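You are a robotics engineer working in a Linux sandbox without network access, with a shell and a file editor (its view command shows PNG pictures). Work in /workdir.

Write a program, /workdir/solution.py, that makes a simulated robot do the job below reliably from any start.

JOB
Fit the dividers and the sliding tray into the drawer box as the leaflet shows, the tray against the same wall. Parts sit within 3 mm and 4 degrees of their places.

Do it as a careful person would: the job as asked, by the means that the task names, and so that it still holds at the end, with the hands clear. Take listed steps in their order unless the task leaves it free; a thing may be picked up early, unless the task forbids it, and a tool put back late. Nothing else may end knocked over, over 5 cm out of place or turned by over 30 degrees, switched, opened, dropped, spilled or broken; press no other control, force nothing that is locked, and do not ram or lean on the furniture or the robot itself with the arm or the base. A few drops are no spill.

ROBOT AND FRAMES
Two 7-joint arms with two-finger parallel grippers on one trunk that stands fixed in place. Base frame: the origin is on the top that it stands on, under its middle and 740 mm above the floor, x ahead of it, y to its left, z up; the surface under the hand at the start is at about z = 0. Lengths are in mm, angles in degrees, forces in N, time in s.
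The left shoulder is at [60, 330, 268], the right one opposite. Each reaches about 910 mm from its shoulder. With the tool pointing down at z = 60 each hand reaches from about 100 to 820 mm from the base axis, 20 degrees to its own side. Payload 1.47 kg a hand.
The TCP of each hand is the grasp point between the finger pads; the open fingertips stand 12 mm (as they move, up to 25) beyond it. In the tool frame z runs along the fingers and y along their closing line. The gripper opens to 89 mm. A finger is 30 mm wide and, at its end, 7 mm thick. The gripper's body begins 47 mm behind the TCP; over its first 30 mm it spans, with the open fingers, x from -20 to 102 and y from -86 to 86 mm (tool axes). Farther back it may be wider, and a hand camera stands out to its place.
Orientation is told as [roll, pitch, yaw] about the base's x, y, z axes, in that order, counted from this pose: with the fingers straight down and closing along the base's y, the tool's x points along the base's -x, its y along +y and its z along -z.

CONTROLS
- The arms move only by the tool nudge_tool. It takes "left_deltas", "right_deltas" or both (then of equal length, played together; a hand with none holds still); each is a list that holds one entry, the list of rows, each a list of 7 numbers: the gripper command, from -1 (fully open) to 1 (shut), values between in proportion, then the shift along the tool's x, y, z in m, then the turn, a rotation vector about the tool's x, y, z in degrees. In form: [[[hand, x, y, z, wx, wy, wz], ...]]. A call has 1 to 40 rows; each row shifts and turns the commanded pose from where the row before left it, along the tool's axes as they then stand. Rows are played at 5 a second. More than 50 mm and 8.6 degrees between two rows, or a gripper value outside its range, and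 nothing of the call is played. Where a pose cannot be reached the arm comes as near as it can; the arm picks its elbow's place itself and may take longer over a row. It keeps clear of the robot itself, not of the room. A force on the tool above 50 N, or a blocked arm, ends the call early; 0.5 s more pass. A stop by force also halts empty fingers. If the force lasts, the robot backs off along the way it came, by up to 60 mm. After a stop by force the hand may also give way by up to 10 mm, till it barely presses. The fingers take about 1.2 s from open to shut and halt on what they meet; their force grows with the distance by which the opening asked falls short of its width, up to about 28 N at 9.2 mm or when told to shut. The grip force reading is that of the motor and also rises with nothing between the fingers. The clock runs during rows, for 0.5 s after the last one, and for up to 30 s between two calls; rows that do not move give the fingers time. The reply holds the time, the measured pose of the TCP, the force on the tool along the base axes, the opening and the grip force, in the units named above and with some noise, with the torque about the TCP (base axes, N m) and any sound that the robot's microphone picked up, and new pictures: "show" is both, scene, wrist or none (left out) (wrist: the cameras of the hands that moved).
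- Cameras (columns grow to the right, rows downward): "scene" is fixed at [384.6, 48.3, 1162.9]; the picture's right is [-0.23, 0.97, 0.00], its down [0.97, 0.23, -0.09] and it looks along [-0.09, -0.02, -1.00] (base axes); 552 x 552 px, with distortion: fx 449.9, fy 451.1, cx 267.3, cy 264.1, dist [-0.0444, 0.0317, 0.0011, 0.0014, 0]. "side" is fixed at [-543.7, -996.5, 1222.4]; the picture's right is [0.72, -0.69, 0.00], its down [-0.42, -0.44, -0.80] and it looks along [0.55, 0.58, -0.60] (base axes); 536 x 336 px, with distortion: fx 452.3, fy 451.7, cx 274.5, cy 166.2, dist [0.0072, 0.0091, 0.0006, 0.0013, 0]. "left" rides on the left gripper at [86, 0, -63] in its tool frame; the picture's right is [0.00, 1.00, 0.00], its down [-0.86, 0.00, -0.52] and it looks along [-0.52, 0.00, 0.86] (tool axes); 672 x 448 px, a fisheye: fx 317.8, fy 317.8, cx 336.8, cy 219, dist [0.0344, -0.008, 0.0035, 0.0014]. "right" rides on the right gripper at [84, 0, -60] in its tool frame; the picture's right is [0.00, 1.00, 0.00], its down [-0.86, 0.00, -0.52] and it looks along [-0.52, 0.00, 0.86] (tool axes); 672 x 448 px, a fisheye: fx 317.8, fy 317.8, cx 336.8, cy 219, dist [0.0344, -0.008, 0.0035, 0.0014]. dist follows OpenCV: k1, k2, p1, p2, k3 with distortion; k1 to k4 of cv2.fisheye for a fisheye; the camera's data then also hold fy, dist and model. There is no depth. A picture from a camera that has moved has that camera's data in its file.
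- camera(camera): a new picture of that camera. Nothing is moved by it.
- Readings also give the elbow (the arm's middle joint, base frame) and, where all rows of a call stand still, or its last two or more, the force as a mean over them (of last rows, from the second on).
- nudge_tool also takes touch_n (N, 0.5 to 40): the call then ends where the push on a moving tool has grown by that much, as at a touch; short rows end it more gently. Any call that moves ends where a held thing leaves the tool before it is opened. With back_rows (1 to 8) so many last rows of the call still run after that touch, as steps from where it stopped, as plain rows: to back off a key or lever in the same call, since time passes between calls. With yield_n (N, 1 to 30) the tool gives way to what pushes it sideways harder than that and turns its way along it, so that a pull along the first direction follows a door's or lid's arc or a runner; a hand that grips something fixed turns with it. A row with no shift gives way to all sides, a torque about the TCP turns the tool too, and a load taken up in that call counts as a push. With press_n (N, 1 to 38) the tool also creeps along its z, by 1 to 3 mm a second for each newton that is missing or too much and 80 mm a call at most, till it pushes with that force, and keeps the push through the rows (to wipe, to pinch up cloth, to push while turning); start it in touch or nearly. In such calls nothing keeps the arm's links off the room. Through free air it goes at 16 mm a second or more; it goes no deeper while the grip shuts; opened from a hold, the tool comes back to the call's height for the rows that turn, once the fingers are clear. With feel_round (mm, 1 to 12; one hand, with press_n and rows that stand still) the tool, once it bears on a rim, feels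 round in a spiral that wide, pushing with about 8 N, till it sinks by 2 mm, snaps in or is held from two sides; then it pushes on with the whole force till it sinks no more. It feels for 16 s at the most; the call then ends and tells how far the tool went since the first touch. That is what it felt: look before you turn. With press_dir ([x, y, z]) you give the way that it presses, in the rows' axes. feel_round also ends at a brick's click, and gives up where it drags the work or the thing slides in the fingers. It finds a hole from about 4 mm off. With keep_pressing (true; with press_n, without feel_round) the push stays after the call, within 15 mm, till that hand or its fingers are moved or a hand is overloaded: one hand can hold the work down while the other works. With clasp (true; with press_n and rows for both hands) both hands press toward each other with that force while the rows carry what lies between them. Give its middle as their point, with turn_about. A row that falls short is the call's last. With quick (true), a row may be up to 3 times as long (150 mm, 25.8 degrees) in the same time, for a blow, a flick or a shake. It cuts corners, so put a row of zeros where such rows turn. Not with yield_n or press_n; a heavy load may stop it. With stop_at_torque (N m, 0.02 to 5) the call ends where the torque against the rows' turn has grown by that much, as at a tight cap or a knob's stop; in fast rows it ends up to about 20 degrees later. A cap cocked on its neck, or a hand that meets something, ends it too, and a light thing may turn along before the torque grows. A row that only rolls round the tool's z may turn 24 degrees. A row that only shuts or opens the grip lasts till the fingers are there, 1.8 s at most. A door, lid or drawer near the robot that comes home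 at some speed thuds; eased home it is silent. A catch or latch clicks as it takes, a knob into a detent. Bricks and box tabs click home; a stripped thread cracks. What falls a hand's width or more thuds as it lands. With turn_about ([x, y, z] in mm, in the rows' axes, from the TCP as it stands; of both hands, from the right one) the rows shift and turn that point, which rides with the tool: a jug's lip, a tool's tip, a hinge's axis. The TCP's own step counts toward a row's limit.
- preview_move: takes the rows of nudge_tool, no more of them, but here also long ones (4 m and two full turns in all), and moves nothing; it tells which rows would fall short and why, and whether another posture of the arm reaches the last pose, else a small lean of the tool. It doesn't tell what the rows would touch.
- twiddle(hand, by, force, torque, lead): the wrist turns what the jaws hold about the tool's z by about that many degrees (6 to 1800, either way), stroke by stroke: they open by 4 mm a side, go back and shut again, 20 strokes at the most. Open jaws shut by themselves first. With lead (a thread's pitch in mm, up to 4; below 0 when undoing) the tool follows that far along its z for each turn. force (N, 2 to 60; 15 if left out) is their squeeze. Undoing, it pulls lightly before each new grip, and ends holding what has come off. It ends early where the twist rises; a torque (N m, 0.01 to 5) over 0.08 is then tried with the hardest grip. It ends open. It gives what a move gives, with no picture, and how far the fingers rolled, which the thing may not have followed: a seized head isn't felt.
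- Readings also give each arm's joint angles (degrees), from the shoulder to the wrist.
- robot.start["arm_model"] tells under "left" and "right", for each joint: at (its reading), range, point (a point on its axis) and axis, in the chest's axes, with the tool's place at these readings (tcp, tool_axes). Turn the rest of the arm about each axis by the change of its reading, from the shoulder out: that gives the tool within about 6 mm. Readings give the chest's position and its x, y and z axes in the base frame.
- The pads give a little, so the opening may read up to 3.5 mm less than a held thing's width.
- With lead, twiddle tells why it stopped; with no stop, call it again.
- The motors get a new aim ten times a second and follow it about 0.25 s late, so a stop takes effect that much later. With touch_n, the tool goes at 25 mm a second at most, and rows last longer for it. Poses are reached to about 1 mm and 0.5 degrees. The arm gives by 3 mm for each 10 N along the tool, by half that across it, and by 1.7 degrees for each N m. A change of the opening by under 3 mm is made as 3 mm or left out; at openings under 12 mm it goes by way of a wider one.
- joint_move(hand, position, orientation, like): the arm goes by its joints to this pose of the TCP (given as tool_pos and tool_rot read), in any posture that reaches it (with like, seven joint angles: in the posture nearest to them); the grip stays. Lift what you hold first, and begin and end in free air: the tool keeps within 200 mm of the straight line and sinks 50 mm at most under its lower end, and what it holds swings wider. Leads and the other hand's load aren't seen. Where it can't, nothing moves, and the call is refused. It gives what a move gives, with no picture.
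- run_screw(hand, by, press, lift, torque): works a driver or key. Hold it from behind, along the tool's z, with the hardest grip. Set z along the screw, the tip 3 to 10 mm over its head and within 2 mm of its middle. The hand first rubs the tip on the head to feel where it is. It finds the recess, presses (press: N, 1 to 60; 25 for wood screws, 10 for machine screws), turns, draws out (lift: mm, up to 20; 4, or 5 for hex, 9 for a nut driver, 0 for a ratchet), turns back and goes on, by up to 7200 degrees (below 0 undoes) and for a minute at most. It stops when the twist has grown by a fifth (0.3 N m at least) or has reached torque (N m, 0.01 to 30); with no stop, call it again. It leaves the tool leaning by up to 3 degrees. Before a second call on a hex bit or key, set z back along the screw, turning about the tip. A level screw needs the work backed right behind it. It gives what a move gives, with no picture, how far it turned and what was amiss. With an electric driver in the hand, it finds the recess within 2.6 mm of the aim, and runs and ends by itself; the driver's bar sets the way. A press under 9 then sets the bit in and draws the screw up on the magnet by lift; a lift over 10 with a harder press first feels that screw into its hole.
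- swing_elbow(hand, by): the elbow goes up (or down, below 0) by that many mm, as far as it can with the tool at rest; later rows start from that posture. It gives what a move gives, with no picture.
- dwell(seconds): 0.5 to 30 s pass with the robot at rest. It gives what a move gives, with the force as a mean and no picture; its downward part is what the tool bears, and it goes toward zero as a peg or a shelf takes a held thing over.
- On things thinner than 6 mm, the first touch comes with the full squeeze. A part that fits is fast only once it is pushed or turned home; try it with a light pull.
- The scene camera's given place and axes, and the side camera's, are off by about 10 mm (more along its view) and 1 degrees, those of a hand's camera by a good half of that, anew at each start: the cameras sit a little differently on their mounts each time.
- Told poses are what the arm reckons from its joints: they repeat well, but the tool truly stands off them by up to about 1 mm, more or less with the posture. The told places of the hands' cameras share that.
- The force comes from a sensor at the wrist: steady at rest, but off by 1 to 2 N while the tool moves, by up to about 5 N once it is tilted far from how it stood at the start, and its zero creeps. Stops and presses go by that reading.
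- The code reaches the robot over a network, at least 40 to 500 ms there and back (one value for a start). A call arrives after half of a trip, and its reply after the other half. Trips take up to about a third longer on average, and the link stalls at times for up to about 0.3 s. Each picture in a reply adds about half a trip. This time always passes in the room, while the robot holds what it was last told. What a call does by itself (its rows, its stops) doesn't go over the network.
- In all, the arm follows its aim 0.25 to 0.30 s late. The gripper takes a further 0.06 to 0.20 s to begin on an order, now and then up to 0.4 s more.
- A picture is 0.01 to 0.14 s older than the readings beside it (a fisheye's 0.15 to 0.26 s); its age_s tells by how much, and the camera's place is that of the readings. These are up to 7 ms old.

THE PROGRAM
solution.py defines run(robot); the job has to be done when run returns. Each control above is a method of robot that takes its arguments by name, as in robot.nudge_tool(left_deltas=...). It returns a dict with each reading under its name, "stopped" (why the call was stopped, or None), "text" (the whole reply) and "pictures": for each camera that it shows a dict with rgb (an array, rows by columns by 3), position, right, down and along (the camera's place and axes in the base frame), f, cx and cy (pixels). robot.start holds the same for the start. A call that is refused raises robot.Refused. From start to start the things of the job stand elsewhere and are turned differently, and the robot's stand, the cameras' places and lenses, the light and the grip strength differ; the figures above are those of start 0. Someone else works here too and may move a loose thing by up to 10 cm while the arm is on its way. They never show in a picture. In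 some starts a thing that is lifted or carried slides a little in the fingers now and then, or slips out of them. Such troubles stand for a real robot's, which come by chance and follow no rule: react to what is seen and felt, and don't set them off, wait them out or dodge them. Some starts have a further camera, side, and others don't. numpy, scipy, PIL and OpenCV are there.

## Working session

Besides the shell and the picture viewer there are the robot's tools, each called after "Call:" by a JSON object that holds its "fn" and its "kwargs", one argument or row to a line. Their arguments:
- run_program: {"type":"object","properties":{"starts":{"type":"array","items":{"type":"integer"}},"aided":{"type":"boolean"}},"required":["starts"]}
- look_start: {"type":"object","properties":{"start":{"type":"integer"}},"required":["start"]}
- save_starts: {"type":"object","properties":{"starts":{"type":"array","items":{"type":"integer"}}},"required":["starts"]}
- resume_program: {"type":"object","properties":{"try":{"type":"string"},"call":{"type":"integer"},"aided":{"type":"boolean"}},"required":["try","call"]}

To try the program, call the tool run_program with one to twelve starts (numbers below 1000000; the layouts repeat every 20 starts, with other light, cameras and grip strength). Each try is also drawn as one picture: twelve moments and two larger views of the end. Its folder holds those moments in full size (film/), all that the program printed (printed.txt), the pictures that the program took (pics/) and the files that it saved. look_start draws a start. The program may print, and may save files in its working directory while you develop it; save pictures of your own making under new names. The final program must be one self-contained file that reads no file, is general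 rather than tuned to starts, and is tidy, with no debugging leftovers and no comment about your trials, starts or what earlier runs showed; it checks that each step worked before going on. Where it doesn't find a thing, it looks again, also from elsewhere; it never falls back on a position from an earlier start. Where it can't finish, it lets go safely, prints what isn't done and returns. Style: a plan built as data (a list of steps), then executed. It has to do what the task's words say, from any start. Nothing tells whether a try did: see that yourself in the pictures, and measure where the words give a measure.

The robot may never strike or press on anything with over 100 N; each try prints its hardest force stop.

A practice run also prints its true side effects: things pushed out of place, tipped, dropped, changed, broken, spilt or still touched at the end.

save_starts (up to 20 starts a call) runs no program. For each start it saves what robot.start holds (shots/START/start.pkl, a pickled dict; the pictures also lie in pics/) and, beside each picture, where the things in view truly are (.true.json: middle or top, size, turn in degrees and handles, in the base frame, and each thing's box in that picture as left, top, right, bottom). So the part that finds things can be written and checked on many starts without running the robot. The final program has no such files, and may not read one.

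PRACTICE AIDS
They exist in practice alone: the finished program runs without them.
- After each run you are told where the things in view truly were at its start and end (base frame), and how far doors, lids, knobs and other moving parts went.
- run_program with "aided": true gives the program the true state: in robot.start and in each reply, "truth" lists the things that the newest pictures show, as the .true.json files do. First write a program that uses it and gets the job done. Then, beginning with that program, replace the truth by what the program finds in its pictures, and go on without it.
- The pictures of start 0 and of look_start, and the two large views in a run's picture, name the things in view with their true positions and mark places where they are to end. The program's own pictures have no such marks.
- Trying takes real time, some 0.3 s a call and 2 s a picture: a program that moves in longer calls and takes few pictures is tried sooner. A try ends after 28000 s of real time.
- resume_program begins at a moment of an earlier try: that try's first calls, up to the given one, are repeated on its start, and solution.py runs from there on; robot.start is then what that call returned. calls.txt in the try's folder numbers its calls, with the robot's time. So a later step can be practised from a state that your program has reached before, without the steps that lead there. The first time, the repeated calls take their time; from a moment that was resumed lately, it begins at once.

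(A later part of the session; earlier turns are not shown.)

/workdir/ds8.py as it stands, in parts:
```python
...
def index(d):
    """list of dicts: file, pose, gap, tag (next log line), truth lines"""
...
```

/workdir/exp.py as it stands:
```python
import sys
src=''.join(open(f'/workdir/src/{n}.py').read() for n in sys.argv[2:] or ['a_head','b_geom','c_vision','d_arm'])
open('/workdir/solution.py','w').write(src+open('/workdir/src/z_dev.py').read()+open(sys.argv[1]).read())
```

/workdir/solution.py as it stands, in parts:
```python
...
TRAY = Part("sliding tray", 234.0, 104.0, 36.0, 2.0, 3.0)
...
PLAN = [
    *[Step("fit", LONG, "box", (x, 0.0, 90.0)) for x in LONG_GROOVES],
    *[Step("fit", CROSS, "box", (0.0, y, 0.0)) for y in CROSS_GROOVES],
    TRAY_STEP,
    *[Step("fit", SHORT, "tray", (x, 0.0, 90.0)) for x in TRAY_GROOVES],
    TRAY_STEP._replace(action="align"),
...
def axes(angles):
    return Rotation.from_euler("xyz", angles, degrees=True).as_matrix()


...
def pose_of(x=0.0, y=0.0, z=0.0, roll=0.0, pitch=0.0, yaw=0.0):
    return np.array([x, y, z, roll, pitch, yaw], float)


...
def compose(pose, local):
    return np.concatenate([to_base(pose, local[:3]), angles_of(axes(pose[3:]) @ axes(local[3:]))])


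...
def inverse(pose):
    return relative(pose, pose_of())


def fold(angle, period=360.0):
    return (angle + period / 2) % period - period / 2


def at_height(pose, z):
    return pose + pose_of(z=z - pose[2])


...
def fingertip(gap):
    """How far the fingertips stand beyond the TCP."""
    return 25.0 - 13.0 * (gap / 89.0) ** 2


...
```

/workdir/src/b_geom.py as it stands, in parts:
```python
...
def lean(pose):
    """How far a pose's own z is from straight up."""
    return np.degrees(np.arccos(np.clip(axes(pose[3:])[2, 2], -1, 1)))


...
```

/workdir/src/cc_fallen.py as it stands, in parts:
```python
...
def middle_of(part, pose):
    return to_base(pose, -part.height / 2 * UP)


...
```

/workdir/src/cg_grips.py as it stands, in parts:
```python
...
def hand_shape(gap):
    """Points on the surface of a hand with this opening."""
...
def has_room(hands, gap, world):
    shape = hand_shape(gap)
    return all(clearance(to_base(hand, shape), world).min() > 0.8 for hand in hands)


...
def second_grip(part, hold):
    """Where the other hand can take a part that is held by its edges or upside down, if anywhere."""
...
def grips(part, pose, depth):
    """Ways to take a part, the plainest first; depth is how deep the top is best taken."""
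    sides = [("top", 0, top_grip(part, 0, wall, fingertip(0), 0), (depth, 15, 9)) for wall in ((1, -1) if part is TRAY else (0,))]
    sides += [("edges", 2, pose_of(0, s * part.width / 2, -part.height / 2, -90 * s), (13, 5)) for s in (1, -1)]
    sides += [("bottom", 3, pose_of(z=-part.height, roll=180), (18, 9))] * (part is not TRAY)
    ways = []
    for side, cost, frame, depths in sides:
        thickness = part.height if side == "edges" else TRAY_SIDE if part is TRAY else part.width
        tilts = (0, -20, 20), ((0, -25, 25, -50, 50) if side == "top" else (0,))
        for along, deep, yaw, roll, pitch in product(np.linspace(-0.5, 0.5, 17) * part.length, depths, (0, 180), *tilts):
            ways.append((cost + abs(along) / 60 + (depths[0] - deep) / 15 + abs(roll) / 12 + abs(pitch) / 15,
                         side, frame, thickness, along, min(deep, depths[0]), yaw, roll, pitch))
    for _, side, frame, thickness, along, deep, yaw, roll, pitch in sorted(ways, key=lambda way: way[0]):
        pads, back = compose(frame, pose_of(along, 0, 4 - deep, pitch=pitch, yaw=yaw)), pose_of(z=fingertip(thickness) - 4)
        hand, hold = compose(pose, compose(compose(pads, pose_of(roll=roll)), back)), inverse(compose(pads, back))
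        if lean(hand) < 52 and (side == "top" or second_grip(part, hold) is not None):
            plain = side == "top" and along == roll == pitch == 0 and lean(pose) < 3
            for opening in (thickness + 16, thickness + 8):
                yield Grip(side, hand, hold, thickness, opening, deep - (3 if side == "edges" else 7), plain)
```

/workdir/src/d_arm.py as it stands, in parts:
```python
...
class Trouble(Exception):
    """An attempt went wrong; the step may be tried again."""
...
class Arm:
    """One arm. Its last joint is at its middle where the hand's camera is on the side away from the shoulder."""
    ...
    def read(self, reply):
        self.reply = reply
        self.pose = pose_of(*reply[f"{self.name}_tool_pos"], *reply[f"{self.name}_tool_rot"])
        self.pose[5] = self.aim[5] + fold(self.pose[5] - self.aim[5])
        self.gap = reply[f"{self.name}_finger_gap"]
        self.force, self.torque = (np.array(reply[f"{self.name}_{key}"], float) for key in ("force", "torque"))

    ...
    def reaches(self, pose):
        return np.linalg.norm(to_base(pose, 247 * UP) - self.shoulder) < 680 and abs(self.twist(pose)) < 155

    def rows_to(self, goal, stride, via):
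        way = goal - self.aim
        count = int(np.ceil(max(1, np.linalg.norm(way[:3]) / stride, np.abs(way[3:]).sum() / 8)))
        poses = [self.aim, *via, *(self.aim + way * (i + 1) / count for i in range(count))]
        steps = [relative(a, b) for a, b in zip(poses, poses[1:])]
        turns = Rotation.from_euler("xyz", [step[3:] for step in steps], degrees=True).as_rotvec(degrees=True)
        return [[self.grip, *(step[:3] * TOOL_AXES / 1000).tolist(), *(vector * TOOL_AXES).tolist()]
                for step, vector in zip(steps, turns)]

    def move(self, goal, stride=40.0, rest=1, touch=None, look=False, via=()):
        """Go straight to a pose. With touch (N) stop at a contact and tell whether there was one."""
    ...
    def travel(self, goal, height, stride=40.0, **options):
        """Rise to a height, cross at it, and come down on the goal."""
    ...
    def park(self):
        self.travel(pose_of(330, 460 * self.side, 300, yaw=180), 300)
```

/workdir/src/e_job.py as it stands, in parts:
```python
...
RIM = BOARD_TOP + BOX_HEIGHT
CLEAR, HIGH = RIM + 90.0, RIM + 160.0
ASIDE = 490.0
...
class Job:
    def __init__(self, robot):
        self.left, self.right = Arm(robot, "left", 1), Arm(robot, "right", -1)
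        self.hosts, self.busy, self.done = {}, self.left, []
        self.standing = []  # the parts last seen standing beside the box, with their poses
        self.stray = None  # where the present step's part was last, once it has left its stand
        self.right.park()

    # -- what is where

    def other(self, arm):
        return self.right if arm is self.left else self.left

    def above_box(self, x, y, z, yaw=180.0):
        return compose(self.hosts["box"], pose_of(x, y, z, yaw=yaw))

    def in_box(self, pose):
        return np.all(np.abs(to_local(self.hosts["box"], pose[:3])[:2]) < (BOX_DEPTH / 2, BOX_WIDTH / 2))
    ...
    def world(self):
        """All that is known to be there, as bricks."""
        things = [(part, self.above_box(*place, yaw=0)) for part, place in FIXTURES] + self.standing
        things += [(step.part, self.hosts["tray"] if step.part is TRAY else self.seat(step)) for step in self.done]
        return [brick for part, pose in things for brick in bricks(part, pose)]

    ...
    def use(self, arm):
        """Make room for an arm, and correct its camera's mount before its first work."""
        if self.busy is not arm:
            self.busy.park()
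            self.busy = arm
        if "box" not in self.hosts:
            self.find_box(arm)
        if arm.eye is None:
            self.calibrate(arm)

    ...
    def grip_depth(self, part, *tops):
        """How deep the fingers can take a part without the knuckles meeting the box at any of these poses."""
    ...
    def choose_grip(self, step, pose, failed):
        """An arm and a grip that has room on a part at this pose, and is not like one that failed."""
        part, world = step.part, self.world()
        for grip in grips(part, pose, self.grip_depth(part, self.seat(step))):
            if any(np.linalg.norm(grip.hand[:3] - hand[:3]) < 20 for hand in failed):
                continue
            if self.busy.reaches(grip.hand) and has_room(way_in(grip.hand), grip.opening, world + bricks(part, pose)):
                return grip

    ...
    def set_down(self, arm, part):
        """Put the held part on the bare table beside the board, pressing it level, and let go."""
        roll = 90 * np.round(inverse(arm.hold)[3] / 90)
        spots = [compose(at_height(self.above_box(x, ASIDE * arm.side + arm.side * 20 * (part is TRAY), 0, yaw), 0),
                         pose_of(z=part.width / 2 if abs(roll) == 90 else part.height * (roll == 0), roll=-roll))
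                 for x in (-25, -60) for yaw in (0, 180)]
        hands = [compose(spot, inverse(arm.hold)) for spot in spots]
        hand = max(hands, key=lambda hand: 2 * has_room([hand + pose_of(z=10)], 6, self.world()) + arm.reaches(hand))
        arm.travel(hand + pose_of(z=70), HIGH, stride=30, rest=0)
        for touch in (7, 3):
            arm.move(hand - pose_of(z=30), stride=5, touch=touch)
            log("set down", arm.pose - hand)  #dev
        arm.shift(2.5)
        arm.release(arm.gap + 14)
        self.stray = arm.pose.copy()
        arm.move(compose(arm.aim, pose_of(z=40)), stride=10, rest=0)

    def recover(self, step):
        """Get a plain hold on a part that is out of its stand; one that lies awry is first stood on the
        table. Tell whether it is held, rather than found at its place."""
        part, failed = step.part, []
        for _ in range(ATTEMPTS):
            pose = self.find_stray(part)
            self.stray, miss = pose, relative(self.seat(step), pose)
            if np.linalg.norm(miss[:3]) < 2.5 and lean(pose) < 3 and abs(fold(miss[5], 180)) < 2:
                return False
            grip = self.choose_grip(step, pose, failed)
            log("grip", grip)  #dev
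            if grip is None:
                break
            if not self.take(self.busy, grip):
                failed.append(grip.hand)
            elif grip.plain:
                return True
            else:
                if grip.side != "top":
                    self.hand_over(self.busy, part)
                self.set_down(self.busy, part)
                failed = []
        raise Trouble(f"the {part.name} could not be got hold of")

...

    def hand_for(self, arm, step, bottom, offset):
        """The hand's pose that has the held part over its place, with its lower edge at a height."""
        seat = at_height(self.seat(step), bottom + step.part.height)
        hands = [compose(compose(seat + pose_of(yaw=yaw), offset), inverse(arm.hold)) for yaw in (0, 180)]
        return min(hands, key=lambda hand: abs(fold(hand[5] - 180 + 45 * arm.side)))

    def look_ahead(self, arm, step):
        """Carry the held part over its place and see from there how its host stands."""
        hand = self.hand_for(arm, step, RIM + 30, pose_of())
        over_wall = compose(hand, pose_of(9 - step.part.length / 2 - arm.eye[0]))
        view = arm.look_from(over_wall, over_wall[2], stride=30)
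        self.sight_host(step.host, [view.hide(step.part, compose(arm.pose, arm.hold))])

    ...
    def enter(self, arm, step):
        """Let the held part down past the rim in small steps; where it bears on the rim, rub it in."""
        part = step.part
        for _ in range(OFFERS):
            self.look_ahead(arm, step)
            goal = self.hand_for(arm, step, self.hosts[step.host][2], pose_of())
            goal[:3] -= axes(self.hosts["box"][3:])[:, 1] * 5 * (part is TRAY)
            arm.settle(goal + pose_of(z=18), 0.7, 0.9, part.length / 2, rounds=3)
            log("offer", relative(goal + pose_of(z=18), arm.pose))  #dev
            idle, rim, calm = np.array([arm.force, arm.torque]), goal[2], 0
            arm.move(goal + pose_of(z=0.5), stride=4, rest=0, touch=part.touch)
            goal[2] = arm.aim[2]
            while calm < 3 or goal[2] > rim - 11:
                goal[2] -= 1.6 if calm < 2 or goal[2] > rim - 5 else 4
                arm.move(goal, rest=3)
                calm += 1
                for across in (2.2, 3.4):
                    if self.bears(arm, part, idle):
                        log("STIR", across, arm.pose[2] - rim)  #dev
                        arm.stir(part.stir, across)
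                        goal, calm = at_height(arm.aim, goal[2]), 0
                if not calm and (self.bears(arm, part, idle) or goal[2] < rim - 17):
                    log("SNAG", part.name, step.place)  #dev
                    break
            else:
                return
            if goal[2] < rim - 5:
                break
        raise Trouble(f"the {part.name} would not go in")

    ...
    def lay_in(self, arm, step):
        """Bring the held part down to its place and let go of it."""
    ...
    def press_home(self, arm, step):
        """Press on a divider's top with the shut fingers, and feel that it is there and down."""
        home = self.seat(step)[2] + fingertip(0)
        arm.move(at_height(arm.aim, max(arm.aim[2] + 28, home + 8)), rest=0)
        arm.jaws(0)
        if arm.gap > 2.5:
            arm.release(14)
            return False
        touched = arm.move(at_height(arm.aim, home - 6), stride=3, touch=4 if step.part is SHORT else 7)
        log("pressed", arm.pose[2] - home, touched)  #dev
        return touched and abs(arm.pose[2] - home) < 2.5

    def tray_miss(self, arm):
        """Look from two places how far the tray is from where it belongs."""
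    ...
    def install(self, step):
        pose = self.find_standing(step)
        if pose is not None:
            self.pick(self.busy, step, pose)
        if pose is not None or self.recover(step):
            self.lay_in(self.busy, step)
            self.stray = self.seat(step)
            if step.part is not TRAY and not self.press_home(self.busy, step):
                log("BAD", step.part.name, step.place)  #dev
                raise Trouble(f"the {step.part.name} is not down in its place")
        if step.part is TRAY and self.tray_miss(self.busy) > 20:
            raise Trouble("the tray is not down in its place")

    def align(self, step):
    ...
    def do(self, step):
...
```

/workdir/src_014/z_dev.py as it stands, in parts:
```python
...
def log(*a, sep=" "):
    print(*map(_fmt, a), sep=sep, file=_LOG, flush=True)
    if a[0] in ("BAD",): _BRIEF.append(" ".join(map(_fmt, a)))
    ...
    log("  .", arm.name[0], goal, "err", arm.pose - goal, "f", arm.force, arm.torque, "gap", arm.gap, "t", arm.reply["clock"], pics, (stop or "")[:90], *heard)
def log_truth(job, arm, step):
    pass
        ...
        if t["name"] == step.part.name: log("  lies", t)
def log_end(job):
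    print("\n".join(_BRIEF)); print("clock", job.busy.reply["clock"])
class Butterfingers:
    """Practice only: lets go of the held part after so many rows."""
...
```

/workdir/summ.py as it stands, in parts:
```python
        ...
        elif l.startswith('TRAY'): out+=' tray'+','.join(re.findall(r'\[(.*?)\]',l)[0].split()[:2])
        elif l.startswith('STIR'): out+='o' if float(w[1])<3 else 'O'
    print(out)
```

```bash
cd /workdir && python3 - <<'E'
s=open('src/e_job.py').read()
def rep(a,b,cnt=1):
    global s
    assert s.count(a)>=1,a
    s=s.replace(a,b)
rep("        self.right.park()\n\n    # -- what","\n    # -- what")
rep('''        if self.busy is not arm:
            self.busy.park()
            self.busy = arm
''','''        self.other(arm).park()
        self.busy = arm
''')
rep('''        roll = 90 * np.round(inverse(arm.hold)[3] / 90)
        spots = [compose(at_height(self.above_box(x, ASIDE * arm.side + arm.side * 20 * (part is TRAY), 0, yaw), 0),
                         pose_of(z=part.width / 2 if abs(roll) == 90 else part.height * (roll == 0), roll=-roll))
                 for x in (-25, -60) for yaw in (0, 180)]
        hands = [compose(spot, inverse(arm.hold)) for spot in spots]
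        hand = max(hands, key=lambda hand: 2 * has_room([hand + pose_of(z=10)], 6, self.world()) + arm.reaches(hand))
''','''        roll = 90 * np.round(np.arctan2(*axes(arm.hold[3:])[2, 1:]) / np.pi * 2)
        lying = pose_of(z=(part.width / 2 if abs(roll) == 90 else part.height * (roll == 0)) - RIM, roll=roll)
        hands = [compose(compose(self.above_box(x, (ASIDE + part.width / 4) * arm.side, 0, yaw), lying), inverse(arm.hold))
                 for x in (-25, -60) for yaw in (0, 180)]
        hand = max(hands, key=lambda hand: has_room([hand + pose_of(z=10)], 6, self.world()) - abs(arm.twist(hand)) / 200)
        self.other(arm).park()
''')
rep('''    def hand_for(self, arm, step, bottom, offset):
        """The hand's pose that has the held part over its place, with its lower edge at a height."""
        seat = at_height(self.seat(step), bottom + step.part.height)
        hands = [compose(compose(seat + pose_of(yaw=yaw), offset), inverse(arm.hold)) for yaw in (0, 180)]
        return min(hands, key=lambda hand: abs(fold(hand[5] - 180 + 45 * arm.side)))
''','''    def hand_for(self, arm, step, bottom):
        """The hand's pose that has the held part over its place, with its lower edge at a height."""
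        seat = at_height(self.seat(step), bottom + step.part.height)
        return arm.easiest(compose(seat + pose_of(yaw=yaw), inverse(arm.hold)) for yaw in (0, 180))
''')
rep("RIM + 30, pose_of())","RIM + 30)")
rep("self.hosts[step.host][2], pose_of())","self.hosts[step.host][2])")
rep('''        for grip in grips(part, pose, self.grip_depth(part, self.seat(step))):''','''        pose = self.busy.easiest(compose(pose, pose_of(yaw=yaw)) for yaw in (0, 180))
        for grip in grips(part, pose, self.grip_depth(part, self.seat(step))):''')
rep("np.linalg.norm(miss[:3]) < 2.5 and lean","np.hypot(*miss[:2]) < 2.5 and abs(miss[2]) < 5 and lean")
rep('''            self.lay_in(self.busy, step)
            self.stray = self.seat(step)
            if step.part is not TRAY and not self.press_home(self.busy, step):
                log("BAD", step.part.name, step.place)  #dev
                raise Trouble(f"the {step.part.name} is not down in its place")
        if step.part is TRAY and self.tray_miss(self.busy) > 20:
            raise Trouble("the tray is not down in its place")
''','''            self.lay_in(self.busy, step)
        self.stray = self.seat(step)
        if not (self.tray_miss(self.busy) < 20 if step.part is TRAY else self.press_home(self.busy, step)):
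            log("BAD", step.part.name, step.place)  #dev
            raise Trouble(f"the {step.part.name} is not down in its place")
''')
rep('''        home = self.seat(step)[2] + fingertip(0)
        arm.move(at_height(arm.aim, max(arm.aim[2] + 28, home + 8)), rest=0)
''','''        home = self.seat(step)[2] + fingertip(0)
        if np.linalg.norm((arm.aim - self.seat(step))[:2]) > 10 or arm.aim[2] > home + 40:
            arm.travel(arm.easiest(self.seat(step) + pose_of(z=45, yaw=yaw) for yaw in (0, 180)), CLEAR)
        arm.move(at_height(arm.aim, max(arm.aim[2] + 28, home + 8)), rest=0)
''')
rep('''        """An arm and a grip that has room''','''        """A grip that has room''')
open('src/e_job.py','w').write(s)
s=open('src/d_arm.py').read()
rep('''    def rows_to(''','''    def easiest(self, poses):
        return min(poses, key=lambda pose: abs(fold(pose[5] - 180 + 30 * self.side)))

    def rows_to(''')
rep('''        self.travel(pose_of(330, 460 * self.side, 300, yaw=180), 300)''','''        aside = pose_of(330, 460 * self.side, 300, yaw=180)
        if np.abs(self.aim - aside).max() > 5:
            self.travel(aside, 300)''')
open('src/d_arm.py','w').write(s)
s=open('src/cg_grips.py').read()
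rep("along == roll == pitch == 0 and lean(pose) < 3","along == roll == pitch == 0 and lean(pose) < 3 and hold[1] < 1")
open('src/cg_grips.py','w').write(s)
s=open('src/z_dev.py').read()
a=s.index("def log_truth"); b=s.index("def log_end")
s=s[:a]+'''def log_loose(job, part, score, pose):
    T = [t for t in job.busy.reply.get("truth", []) if t["name"] == part.name]
    if pose is not None and T:
        m = middle_of(part, pose); t = min(T, key=lambda t: np.linalg.norm(m - t["centre"]))
        log("LOOSE", score, m, "yaw", pose[5], "lean", lean(pose), "err", m - t["centre"], t["yaw"], t["tilt"])
    else: log("LOOSE", score, pose)
'''+s[b:]
open('src/z_dev.py','w').write(s)
s=open('summ.py').read()
s=s.replace("        elif l.startswith('STIR')","""        elif l.startswith('loose'): out+=' l%s'%w[1]
        elif l.startswith('LOOSE'): out+=' L%s'%w[1]+('(%.0f)'%float(w[w.index('lean')+1]) if 'lean' in w else '')
        elif l.startswith('taken'): out+=' '+w[1]
        elif l.startswith('grip None'): out+=' NOGRIP'
        elif l.startswith('handed'): out+=' HO'
        elif l.startswith('PUSH'): out+=' PUSH'
        elif l.startswith('set down') and not out.endswith('sd'): out+=' sd'
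        elif l.startswith('STIR')""")
open('summ.py','w').write(s)
E
cat > ex/e22.py <<'E'
def run(robot):
    robot = Butterfingers(robot); rng = robot.rng
    job = Job(robot); mode = rng.integers(*MODES)
    near, far = (4, 14), (14, 34)
    script = [[(0, near), (1, far)],
              [(0, far), (1, near)],
              [(0, None), (1, None), (2, near), (3, far)],
              [(i, None) for i in range(6)] + [(6, (8, 26)), (7, (8, 30)), (8, (20, 45))]][mode]
    print("mode", mode)
    pick = job.pick
    for i, fuse in script:
        step = PLAN[i]; log("=== step", i, step); todo = [fuse]
        def armed(*a):
            pick(*a); f = todo.pop() if todo else None; robot.fuse = int(rng.integers(*f)) - 4 if f else None
        job.pick = armed
        if not job.do(step):
            print("FAILED", i); break
        robot.fuse = None
    job.busy.park(); log_end(job)
MODES = (0, 2)
E
sed -i "s/\['a_head','b_geom','c_vision','d_arm'\]/['a_head','b_geom','c_vision','cc_fallen','cg_grips','d_arm','e_job']/" exp.py
python3 exp.py ex/e22.py && python3 - <<'E'
import sys; sys.path.insert(0,'/workdir')
import os; os.chdir('/workdir/tmp')
import solution as S, numpy as np, time
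os.chdir('/workdir')
import dd,f1
class A:
    shoulder=np.array([60,330,268.]); side=1
    twist=S.Arm.twist; reaches=S.Arm.reaches; easiest=S.Arm.easiest
KIND={p.name:p for p in (S.LONG,S.CROSS,S.TRAY,S.SHORT)}
for n,pose in (('flat',S.pose_of(362,230,60,90,0,-12)),('lean',S.pose_of(365,250,68,25,0,0)),('up',S.pose_of(365,500,45,0,0,0))):
    t=time.time(); g=S.grips(S.LONG,pose,22); g0=next(g); print(n,g0,time.time()-t); k=len(list(g)); print(k,time.time()-t)
    if g0.side!='top': print(S.second_grip(S.LONG,g0.hold), S.inverse(g0.hold))
print(S.hand_shape(20).shape)
E
```

```text
flat Grip(side='edges', hand=array([366.7, 252. ,  71.7,   0. ,   0. , -12. ]), hold=array([  0. , -22.5, -11.7,  90. ,   0. ,   0. ]), thickness=45.0, opening=61.0, spare=10, plain=False) 0.03625822067260742
407 0.8432416915893555
[ 58.   0.   5.   0.   0. 180.] [  0.   11.7 -22.5 -90.    0.    0. ]
lean Grip(side='top', hand=array([365. , 248.8,  70.7,  25. ,   0. ,   0. ]), hold=array([ 0. ,  0. , -2.9,  0. ,  0. ,  0. ]), thickness=6.0, opening=22.0, spare=15, plain=np.False_) 0.0017552375793457031
2379 0.8314995765686035
up Grip(side='top', hand=array([365. , 500. ,  47.9,   0. ,   0. ,   0. ]), hold=array([ 0. ,  0. , -2.9,  0. ,  0. ,  0. ]), thickness=6.0, opening=22.0, spare=15, plain=np.True_) 0.001844167709350586
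2243 0.8121809959411621
(654, 3)
```

```bash
cd /workdir; ls; cat build.py; cat exp.py; cat ex/e22.py; wc -l src/*.py
```

```text
base.py
build.py
dd.py
ds.py
ds8.py
ex
exp.py
f1.py
f2.py
f3.py
f4.py
fit0.py
lib.py
mont.py
pics
proto_aided.py
runs
shots
solution.py
src
src_011
src_012
src_013
src_014
start0
summ.py
t1.py
t10.py
t11.py
t2.py
t3.py
t4.py
t5.py
t6.py
t7.py
t8.py
t9.py
tmp
vt.py
import sys,glob
final='final' in sys.argv
out=''
for f in sorted(glob.glob('/workdir/src/[a-y]_*.py'))+([] if final else ['/workdir/src/z_dev.py']):
    out+=''.join(l for l in open(f) if not (final and l.rstrip().endswith('#dev')))
open('/workdir/solution.py','w').write(out.rstrip()+'\n')
compile(out,'solution.py','exec'); print(len(out.split('\n')),'lines')
import sys
src=''.join(open(f'/workdir/src/{n}.py').read() for n in sys.argv[2:] or ['a_head','b_geom','c_vision','cc_fallen','cg_grips','d_arm','e_job'])
open('/workdir/solution.py','w').write(src+open('/workdir/src/z_dev.py').read()+open(sys.argv[1]).read())
def run(robot):
    robot = Butterfingers(robot); rng = robot.rng
    job = Job(robot); mode = rng.integers(*MODES)
    near, far = (4, 14), (14, 34)
    script = [[(0, near), (1, far)],
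              [(0, far), (1, near)],
              [(0, None), (1, None), (2, near), (3, far)],
              [(i, None) for i in range(6)] + [(6, (8, 26)), (7, (8, 30)), (8, (20, 45))]][mode]
    print("mode", mode)
    pick = job.pick
    for i, fuse in script:
        step = PLAN[i]; log("=== step", i, step); todo = [fuse]
        def armed(*a):
            pick(*a); f = todo.pop() if todo else None; robot.fuse = int(rng.integers(*f)) - 4 if f else None
        job.pick = armed
        if not job.do(step):
            print("FAILED", i); break
        robot.fuse = None
    job.busy.park(); log_end(job)
MODES = (0, 2)
   54 src/a_head.py
  140 src/b_geom.py
  182 src/c_vision.py
  197 src/cc_fallen.py
   65 src/cg_grips.py
  123 src/d_arm.py
  471 src/e_job.py
   52 src/z_dev.py
 1284 total
```

```bash
cd /workdir; cat src/a_head.py src/b_geom.py src/d_arm.py
```

```text
"""Fit the dividers and the sliding tray into the drawer box, as the leaflet shows.

Lengths are in mm, angles in degrees. A pose is [x, y, z, roll, pitch, yaw] in the base frame: of
a hand's TCP, or of the middle of a thing's top. A part's own x runs along its length; a hand's own
x points away from its camera, its y along the closing line and its z from the fingers to the wrist.
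"""
from collections import namedtuple
from itertools import product

import cv2
import numpy as np
from scipy.ndimage import gaussian_filter, map_coordinates
from scipy.spatial.transform import Rotation

# ---------------------------------------------------------------- the kit and the plan

BOARD_TOP = 12.0
BOX_DEPTH, BOX_WIDTH, BOX_WALL, BOX_HEIGHT, BOX_FLOOR = 240.0, 280.0, 12.0, 92.0, 8.0
LONG_GROOVES = (-40.0, 40.0)
CROSS_GROOVES = (-84.0, -28.0, 28.0, 84.0)
TRAY_GROOVES = (-58.5, 0.0, 58.5)
TRAY_SIDE, TRAY_END, TRAY_FLOOR = 8.0, 5.0, 5.0

# stir: how far a part may be rubbed along its length; touch: the push (N) it takes without turning in the grip
Part = namedtuple("Part", "name length width height stir touch", defaults=(0, 0))
LONG = Part("long divider", 288.0, 6.0, 45.0, 2.1, 2.4)
CROSS = Part("cross divider", 248.0, 6.0, 45.0, 2.1, 2.6)
TRAY = Part("sliding tray", 234.0, 104.0, 36.0, 3.0, 3.0)
SHORT = Part("tray divider", 93.0, 6.0, 30.0, 1.8, 4.0)
BOX = Part("box", BOX_DEPTH + 2 * BOX_WALL, BOX_WIDTH + 2 * BOX_WALL, BOX_HEIGHT)
WALLS = {BOX: (BOX_WALL, BOX_WALL, BOX_FLOOR), TRAY: (TRAY_END, TRAY_SIDE, TRAY_FLOOR)}

# What stands fixed round the box, each with the middle of its top as seen from the middle of the rim.
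FIXTURES = [
    (BOX, (0, 0, 0)),
    (Part("drawer front", 20, 320, 100), (-142, 0, 8)),
    (Part("board", 320, 820, BOARD_TOP), (-10, 0, -BOX_HEIGHT)),
    (Part("table", 900, 1500, 30), (0, 0, -BOX_HEIGHT - BOARD_TOP)),
    (Part("leaflets", 150, 1500, 270), (265, 0, 166)),
]

# The leaflet's steps. A place is (x, y, yaw) in the host: the box's x points to its back and its
# y to its left wall, as seen from the drawer front.
Step = namedtuple("Step", "action part host place")
TRAY_STEP = Step("install", TRAY, "box", (0.0, (BOX_WIDTH - TRAY.width) / 2, 0.0))
PLAN = [
    *[Step("install", LONG, "box", (x, 0.0, 90.0)) for x in LONG_GROOVES],
    *[Step("install", CROSS, "box", (0.0, y, 0.0)) for y in CROSS_GROOVES],
    TRAY_STEP,
    *[Step("install", SHORT, "tray", (x, 0.0, 90.0)) for x in TRAY_GROOVES],
    TRAY_STEP._replace(action="align"),
]
ATTEMPTS, OFFERS = 10, 2


# ---------------------------------------------------------------- geometry

UP = np.array([0.0, 0.0, 1.0])


def axes(angles):
    return Rotation.from_euler("xyz", angles, degrees=True).as_matrix()


def turn(vector):
    return Rotation.from_rotvec(vector, degrees=True).as_matrix()


def pose_of(x=0.0, y=0.0, z=0.0, roll=0.0, pitch=0.0, yaw=0.0):
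    return np.array([x, y, z, roll, pitch, yaw], float)


def to_base(pose, points):
    return np.asarray(points, float) @ axes(pose[3:]).T + pose[:3]


def to_local(pose, points):
    return (np.asarray(points, float) - pose[:3]) @ axes(pose[3:])


def angles_of(matrix):
    return Rotation.from_matrix(matrix).as_euler("xyz", degrees=True)


def compose(pose, local):
    return np.concatenate([to_base(pose, local[:3]), angles_of(axes(pose[3:]) @ axes(local[3:]))])


def relative(frame, pose):
    return np.concatenate([to_local(frame, pose[:3]), angles_of(axes(frame[3:]).T @ axes(pose[3:]))])


def inverse(pose):
    return relative(pose, pose_of())


def fold(angle, period=360.0):
    return (angle + period / 2) % period - period / 2


def at_height(pose, z):
    return pose + pose_of(z=z - pose[2])


def lean(pose):
    """How far a pose's own z is from straight up."""
    return np.degrees(np.arccos(np.clip(axes(pose[3:])[2, 2], -1, 1)))


def block(part, margin=0.0):
    """A part's body as slices along its length: the four corners of each."""
    half = part.width / 2 + margin
    return np.array([[(x, y, z) for y in (-half, half) for z in (margin, -part.height - margin)]
                     for x in np.linspace(-1, 1, 13) * (part.length / 2 + margin)])


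def unit(vectors):
    return vectors / np.maximum(np.linalg.norm(vectors, axis=-1, keepdims=True), 1e-9)


def bricks(part, pose):
    """A part or the box as solid bricks, each its middle's pose and its half size."""
    half = np.array([part.length, part.width, part.height]) / 2
    middle = compose(pose, pose_of(z=-half[2]))
    if part not in WALLS:
        return [(middle, half)]
    found = []
    for axis, sign in ((0, 1), (0, -1), (1, 1), (1, -1), (2, -1)):
        along = np.arange(3) == axis
        found.append((compose(middle, pose_of(*along * sign * (half - WALLS[part][axis] / 2))),
                      np.where(along, WALLS[part][axis] / 2, half)))
    return found


def clearance(points, world):
    """How far each point is from the nearest brick; below 0 inside one."""
    return np.min([(np.abs(to_local(middle, points)) - half).max(-1) for middle, half in world], 0)


class Outline:
    """Points on a thing's top edges, each with its edge's direction, brighter side and name."""

    def __init__(self, edges, spacing=4.0):
        rows, names = [], []
        for name, a, b, bright in edges:
            a, b, bright = (np.array([*v, 0.0][:3], float) for v in (a, b, bright))
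            length = np.linalg.norm(b - a)
            count = max(3, int(length / spacing))
            rows += [(a + (b - a) * (i + 0.5) / count, (b - a) / length, bright) for i in range(count)]
            names += [name] * count
        self.points, self.along, self.bright = (np.array(column) for column in zip(*rows))
        self.names = np.array(names)


def spans(half, gaps, margin=6.0):
    """The stretches from -half to half that keep clear of the gaps."""
    cuts = [-half] + [gap + side * margin for gap in gaps for side in (-1, 1)] + [half]
    return list(zip(cuts[::2], cuts[1::2]))


def box_outline():
    x, y, edges = BOX_DEPTH / 2, BOX_WIDTH / 2, []
    for s in (1, -1):
        edges += [("end", (s * x, a), (s * x, b), (s, 0)) for a, b in spans(y - 4, CROSS_GROOVES)]
        edges += [("side", (a, s * y), (b, s * y), (0, s)) for a, b in spans(x - 4, LONG_GROOVES)]
        edges += [("side", (4 - x, s * (y + BOX_WALL)), (x + 6, s * (y + BOX_WALL)), (0, -s))]
    return Outline(edges + [("end", (x + BOX_WALL, -y), (x + BOX_WALL, y), (-1, 0))], 5.0)


def tray_outline(outside):
    x, y, edges = TRAY.length / 2, TRAY.width / 2, []
    xi, yi = x - TRAY_END, y - TRAY_SIDE
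    for s in (1, -1):
        edges += [("side", (a, s * yi), (b, s * yi), (0, s)) for a, b in spans(xi - 3, TRAY_GROOVES)]
        edges += [("end", (s * xi, 3 - yi), (s * xi, yi - 3), (s, 0))]
        if outside:
            edges += [("side", (2 - x, s * y), (x - 2, s * y), (0, -s)),
                      ("end", (s * x, 2 - y), (s * x, y - 2), (-s, 0))]
    return Outline(edges)


def divider_outline(part):
    x, y, edges = part.length / 2, part.width / 2, []
    for s in (1, -1):
        edges += [("side", (a, s * y), (b, s * y), (0, -s))
                  for a, b in spans(x - 2, CROSS_GROOVES if part is LONG else ())]
        edges += [("end", (s * x, -y / 2), (s * x, y / 2), (-s, 0))]
    return Outline(edges)


BOX_RIM = box_outline()
TRAY_INSIDE = tray_outline(outside=False)
OUTLINES = {TRAY: tray_outline(outside=True), **{p: divider_outline(p) for p in (LONG, CROSS, SHORT)}}


# ---------------------------------------------------------------- arms

FULL_GAP = 88.8
TOOL_AXES = np.array([-1.0, 1.0, -1.0])


class Trouble(Exception):
    """An attempt went wrong; the step may be tried again."""


class Dropped(Trouble):
    pass


class Arm:
    """One arm. Its last joint is at its middle where the hand's camera is on the side away from the shoulder."""

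    def __init__(self, robot, name, side):
        self.robot, self.name, self.side = robot, name, side
        self.mount, self.eye, self.pale_hue = np.zeros(6), None, None
        self.shoulder = np.add(robot.start["chest position"], robot.start["arm_model"][name]["point"][0])
        self.grip, self.hold = -1.0, None
        self.aim = pose_of(yaw=0.0 if side * robot.start[f"{name}_joint angles"][6] < 0 else 360.0)
        self.read(robot.start)
        self.aim = self.pose.copy()

    def read(self, reply):
        self.reply = reply
        self.pose = pose_of(*reply[f"{self.name}_tool_pos"], *reply[f"{self.name}_tool_rot"])
        self.pose[5] = self.aim[5] + fold(self.pose[5] - self.aim[5])
        self.gap = reply[f"{self.name}_finger_gap"]
        self.force, self.torque = (np.array(reply[f"{self.name}_{key}"], float) for key in ("force", "torque"))

    def twist(self, pose):
        """About how far the last joint is from its middle at a pose."""
        return fold(pose[5] - 180 - np.degrees(np.arctan2(*(pose[:3] - self.shoulder)[1::-1])))

    def reaches(self, pose):
        return np.linalg.norm(to_base(pose, 247 * UP) - self.shoulder) < 680 and abs(self.twist(pose)) < 155

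    def easiest(self, poses):
        return min(poses, key=lambda pose: abs(fold(pose[5] - 180 + 30 * self.side)))

    def rows_to(self, goal, stride, via):
        way = goal - self.aim
        count = int(np.ceil(max(1, np.linalg.norm(way[:3]) / stride, np.abs(way[3:]).sum() / 8)))
        poses = [self.aim, *via, *(self.aim + way * (i + 1) / count for i in range(count))]
        steps = [relative(a, b) for a, b in zip(poses, poses[1:])]
        turns = Rotation.from_euler("xyz", [step[3:] for step in steps], degrees=True).as_rotvec(degrees=True)
        return [[self.grip, *(step[:3] * TOOL_AXES / 1000).tolist(), *(vector * TOOL_AXES).tolist()]
                for step, vector in zip(steps, turns)]

    def move(self, goal, stride=40.0, rest=1, touch=None, look=False, via=()):
        """Go straight to a pose. With touch (N) stop at a contact and tell whether there was one."""
        goal = pose_of(*goal[:5], self.twist(goal) + 180 + fold(goal[5] - 180 - self.twist(goal)))
        rows = self.rows_to(goal, stride, via) + [[self.grip] + [0.0] * 6] * rest
        options, stop = {"touch_n": touch} if touch else {}, None
        while rows and not stop:
            batch, rows = rows[:40], rows[40:]
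            reply = self.robot.nudge_tool(**{f"{self.name}_deltas": [batch]}, **options,
                                          show="wrist" if look and not rows else "none")
            stop = reply["stopped"]
        self.aim = goal
        self.read(reply)
        log_move(self, goal, stop)  #dev
        self.aim = goal + (self.pose - goal) * (1.0 if stop else 0.5)  # the robot's own aim creeps
        touched = bool(stop and touch) and "measured" not in stop
        if self.hold is not None and (self.gap < 2.5 or "left the tool" in (stop or "")):
            self.hold = None
            raise Dropped("the part slipped out of the fingers")
        if stop and not touched:
            raise Trouble(f"the {self.name} hand was stopped")
        return touched

    def shift(self, z, **options):
        return self.move(self.aim + pose_of(z=z), **options)

    def settle(self, goal, along, across, lever=100.0, rounds=4):
        """Come down on a pose until it is met, sideways also as far out as lever. The joints stick
        in small steps, so each new approach starts from higher up."""
        for again in range(rounds):
            if again:
                self.shift(12, rest=0)
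            self.move(goal)
            miss = relative(self.pose, goal)
            if abs(miss[0]) <= along and abs(miss[1]) + lever * abs(np.radians(miss[5])) <= across:
                break

    def stir(self, along, across):
        """Go round in a shrinking spiral, so that a lightly pressed part finds its way between edges."""
        spiral = np.interp(np.arange(16), (0, 8, 15), (1, 1, 0.25)) * np.exp(1j * np.pi / 4 * np.arange(16))
        self.move(self.aim, rest=3, via=[compose(self.aim, pose_of(z.real * along, z.imag * across)) for z in spiral])

    def jaws(self, gap, **options):
        self.grip = float(np.clip(1 - 2 * gap / FULL_GAP, -1, 1))
        self.move(self.aim, rest=2, **options)

    def release(self, gap):
        self.hold = None
        self.jaws(gap)

    def travel(self, goal, height, stride=40.0, **options):
        """Rise to a height, cross at it, and come down on the goal."""
        height = max(height, goal[2])
        if self.aim[2] < height - 1:
            self.move(at_height(self.aim, height), stride=stride, rest=0)
        if goal[2] < height - 1:
            self.move(at_height(goal, height), stride=stride, rest=0)
        self.move(goal, stride=stride, **options)

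    def view(self):
        return View(self.reply["pictures"][self.name], self.mount, self.pose, self.gap)

    def look_from(self, goal, height, **options):
        self.travel(goal, height, rest=2, look=True, **options)
        return self.view()

    def park(self):
        aside = pose_of(330, 460 * self.side, 300, yaw=180)
        if np.abs(self.aim - aside).max() > 5:
            self.travel(aside, 300)
```

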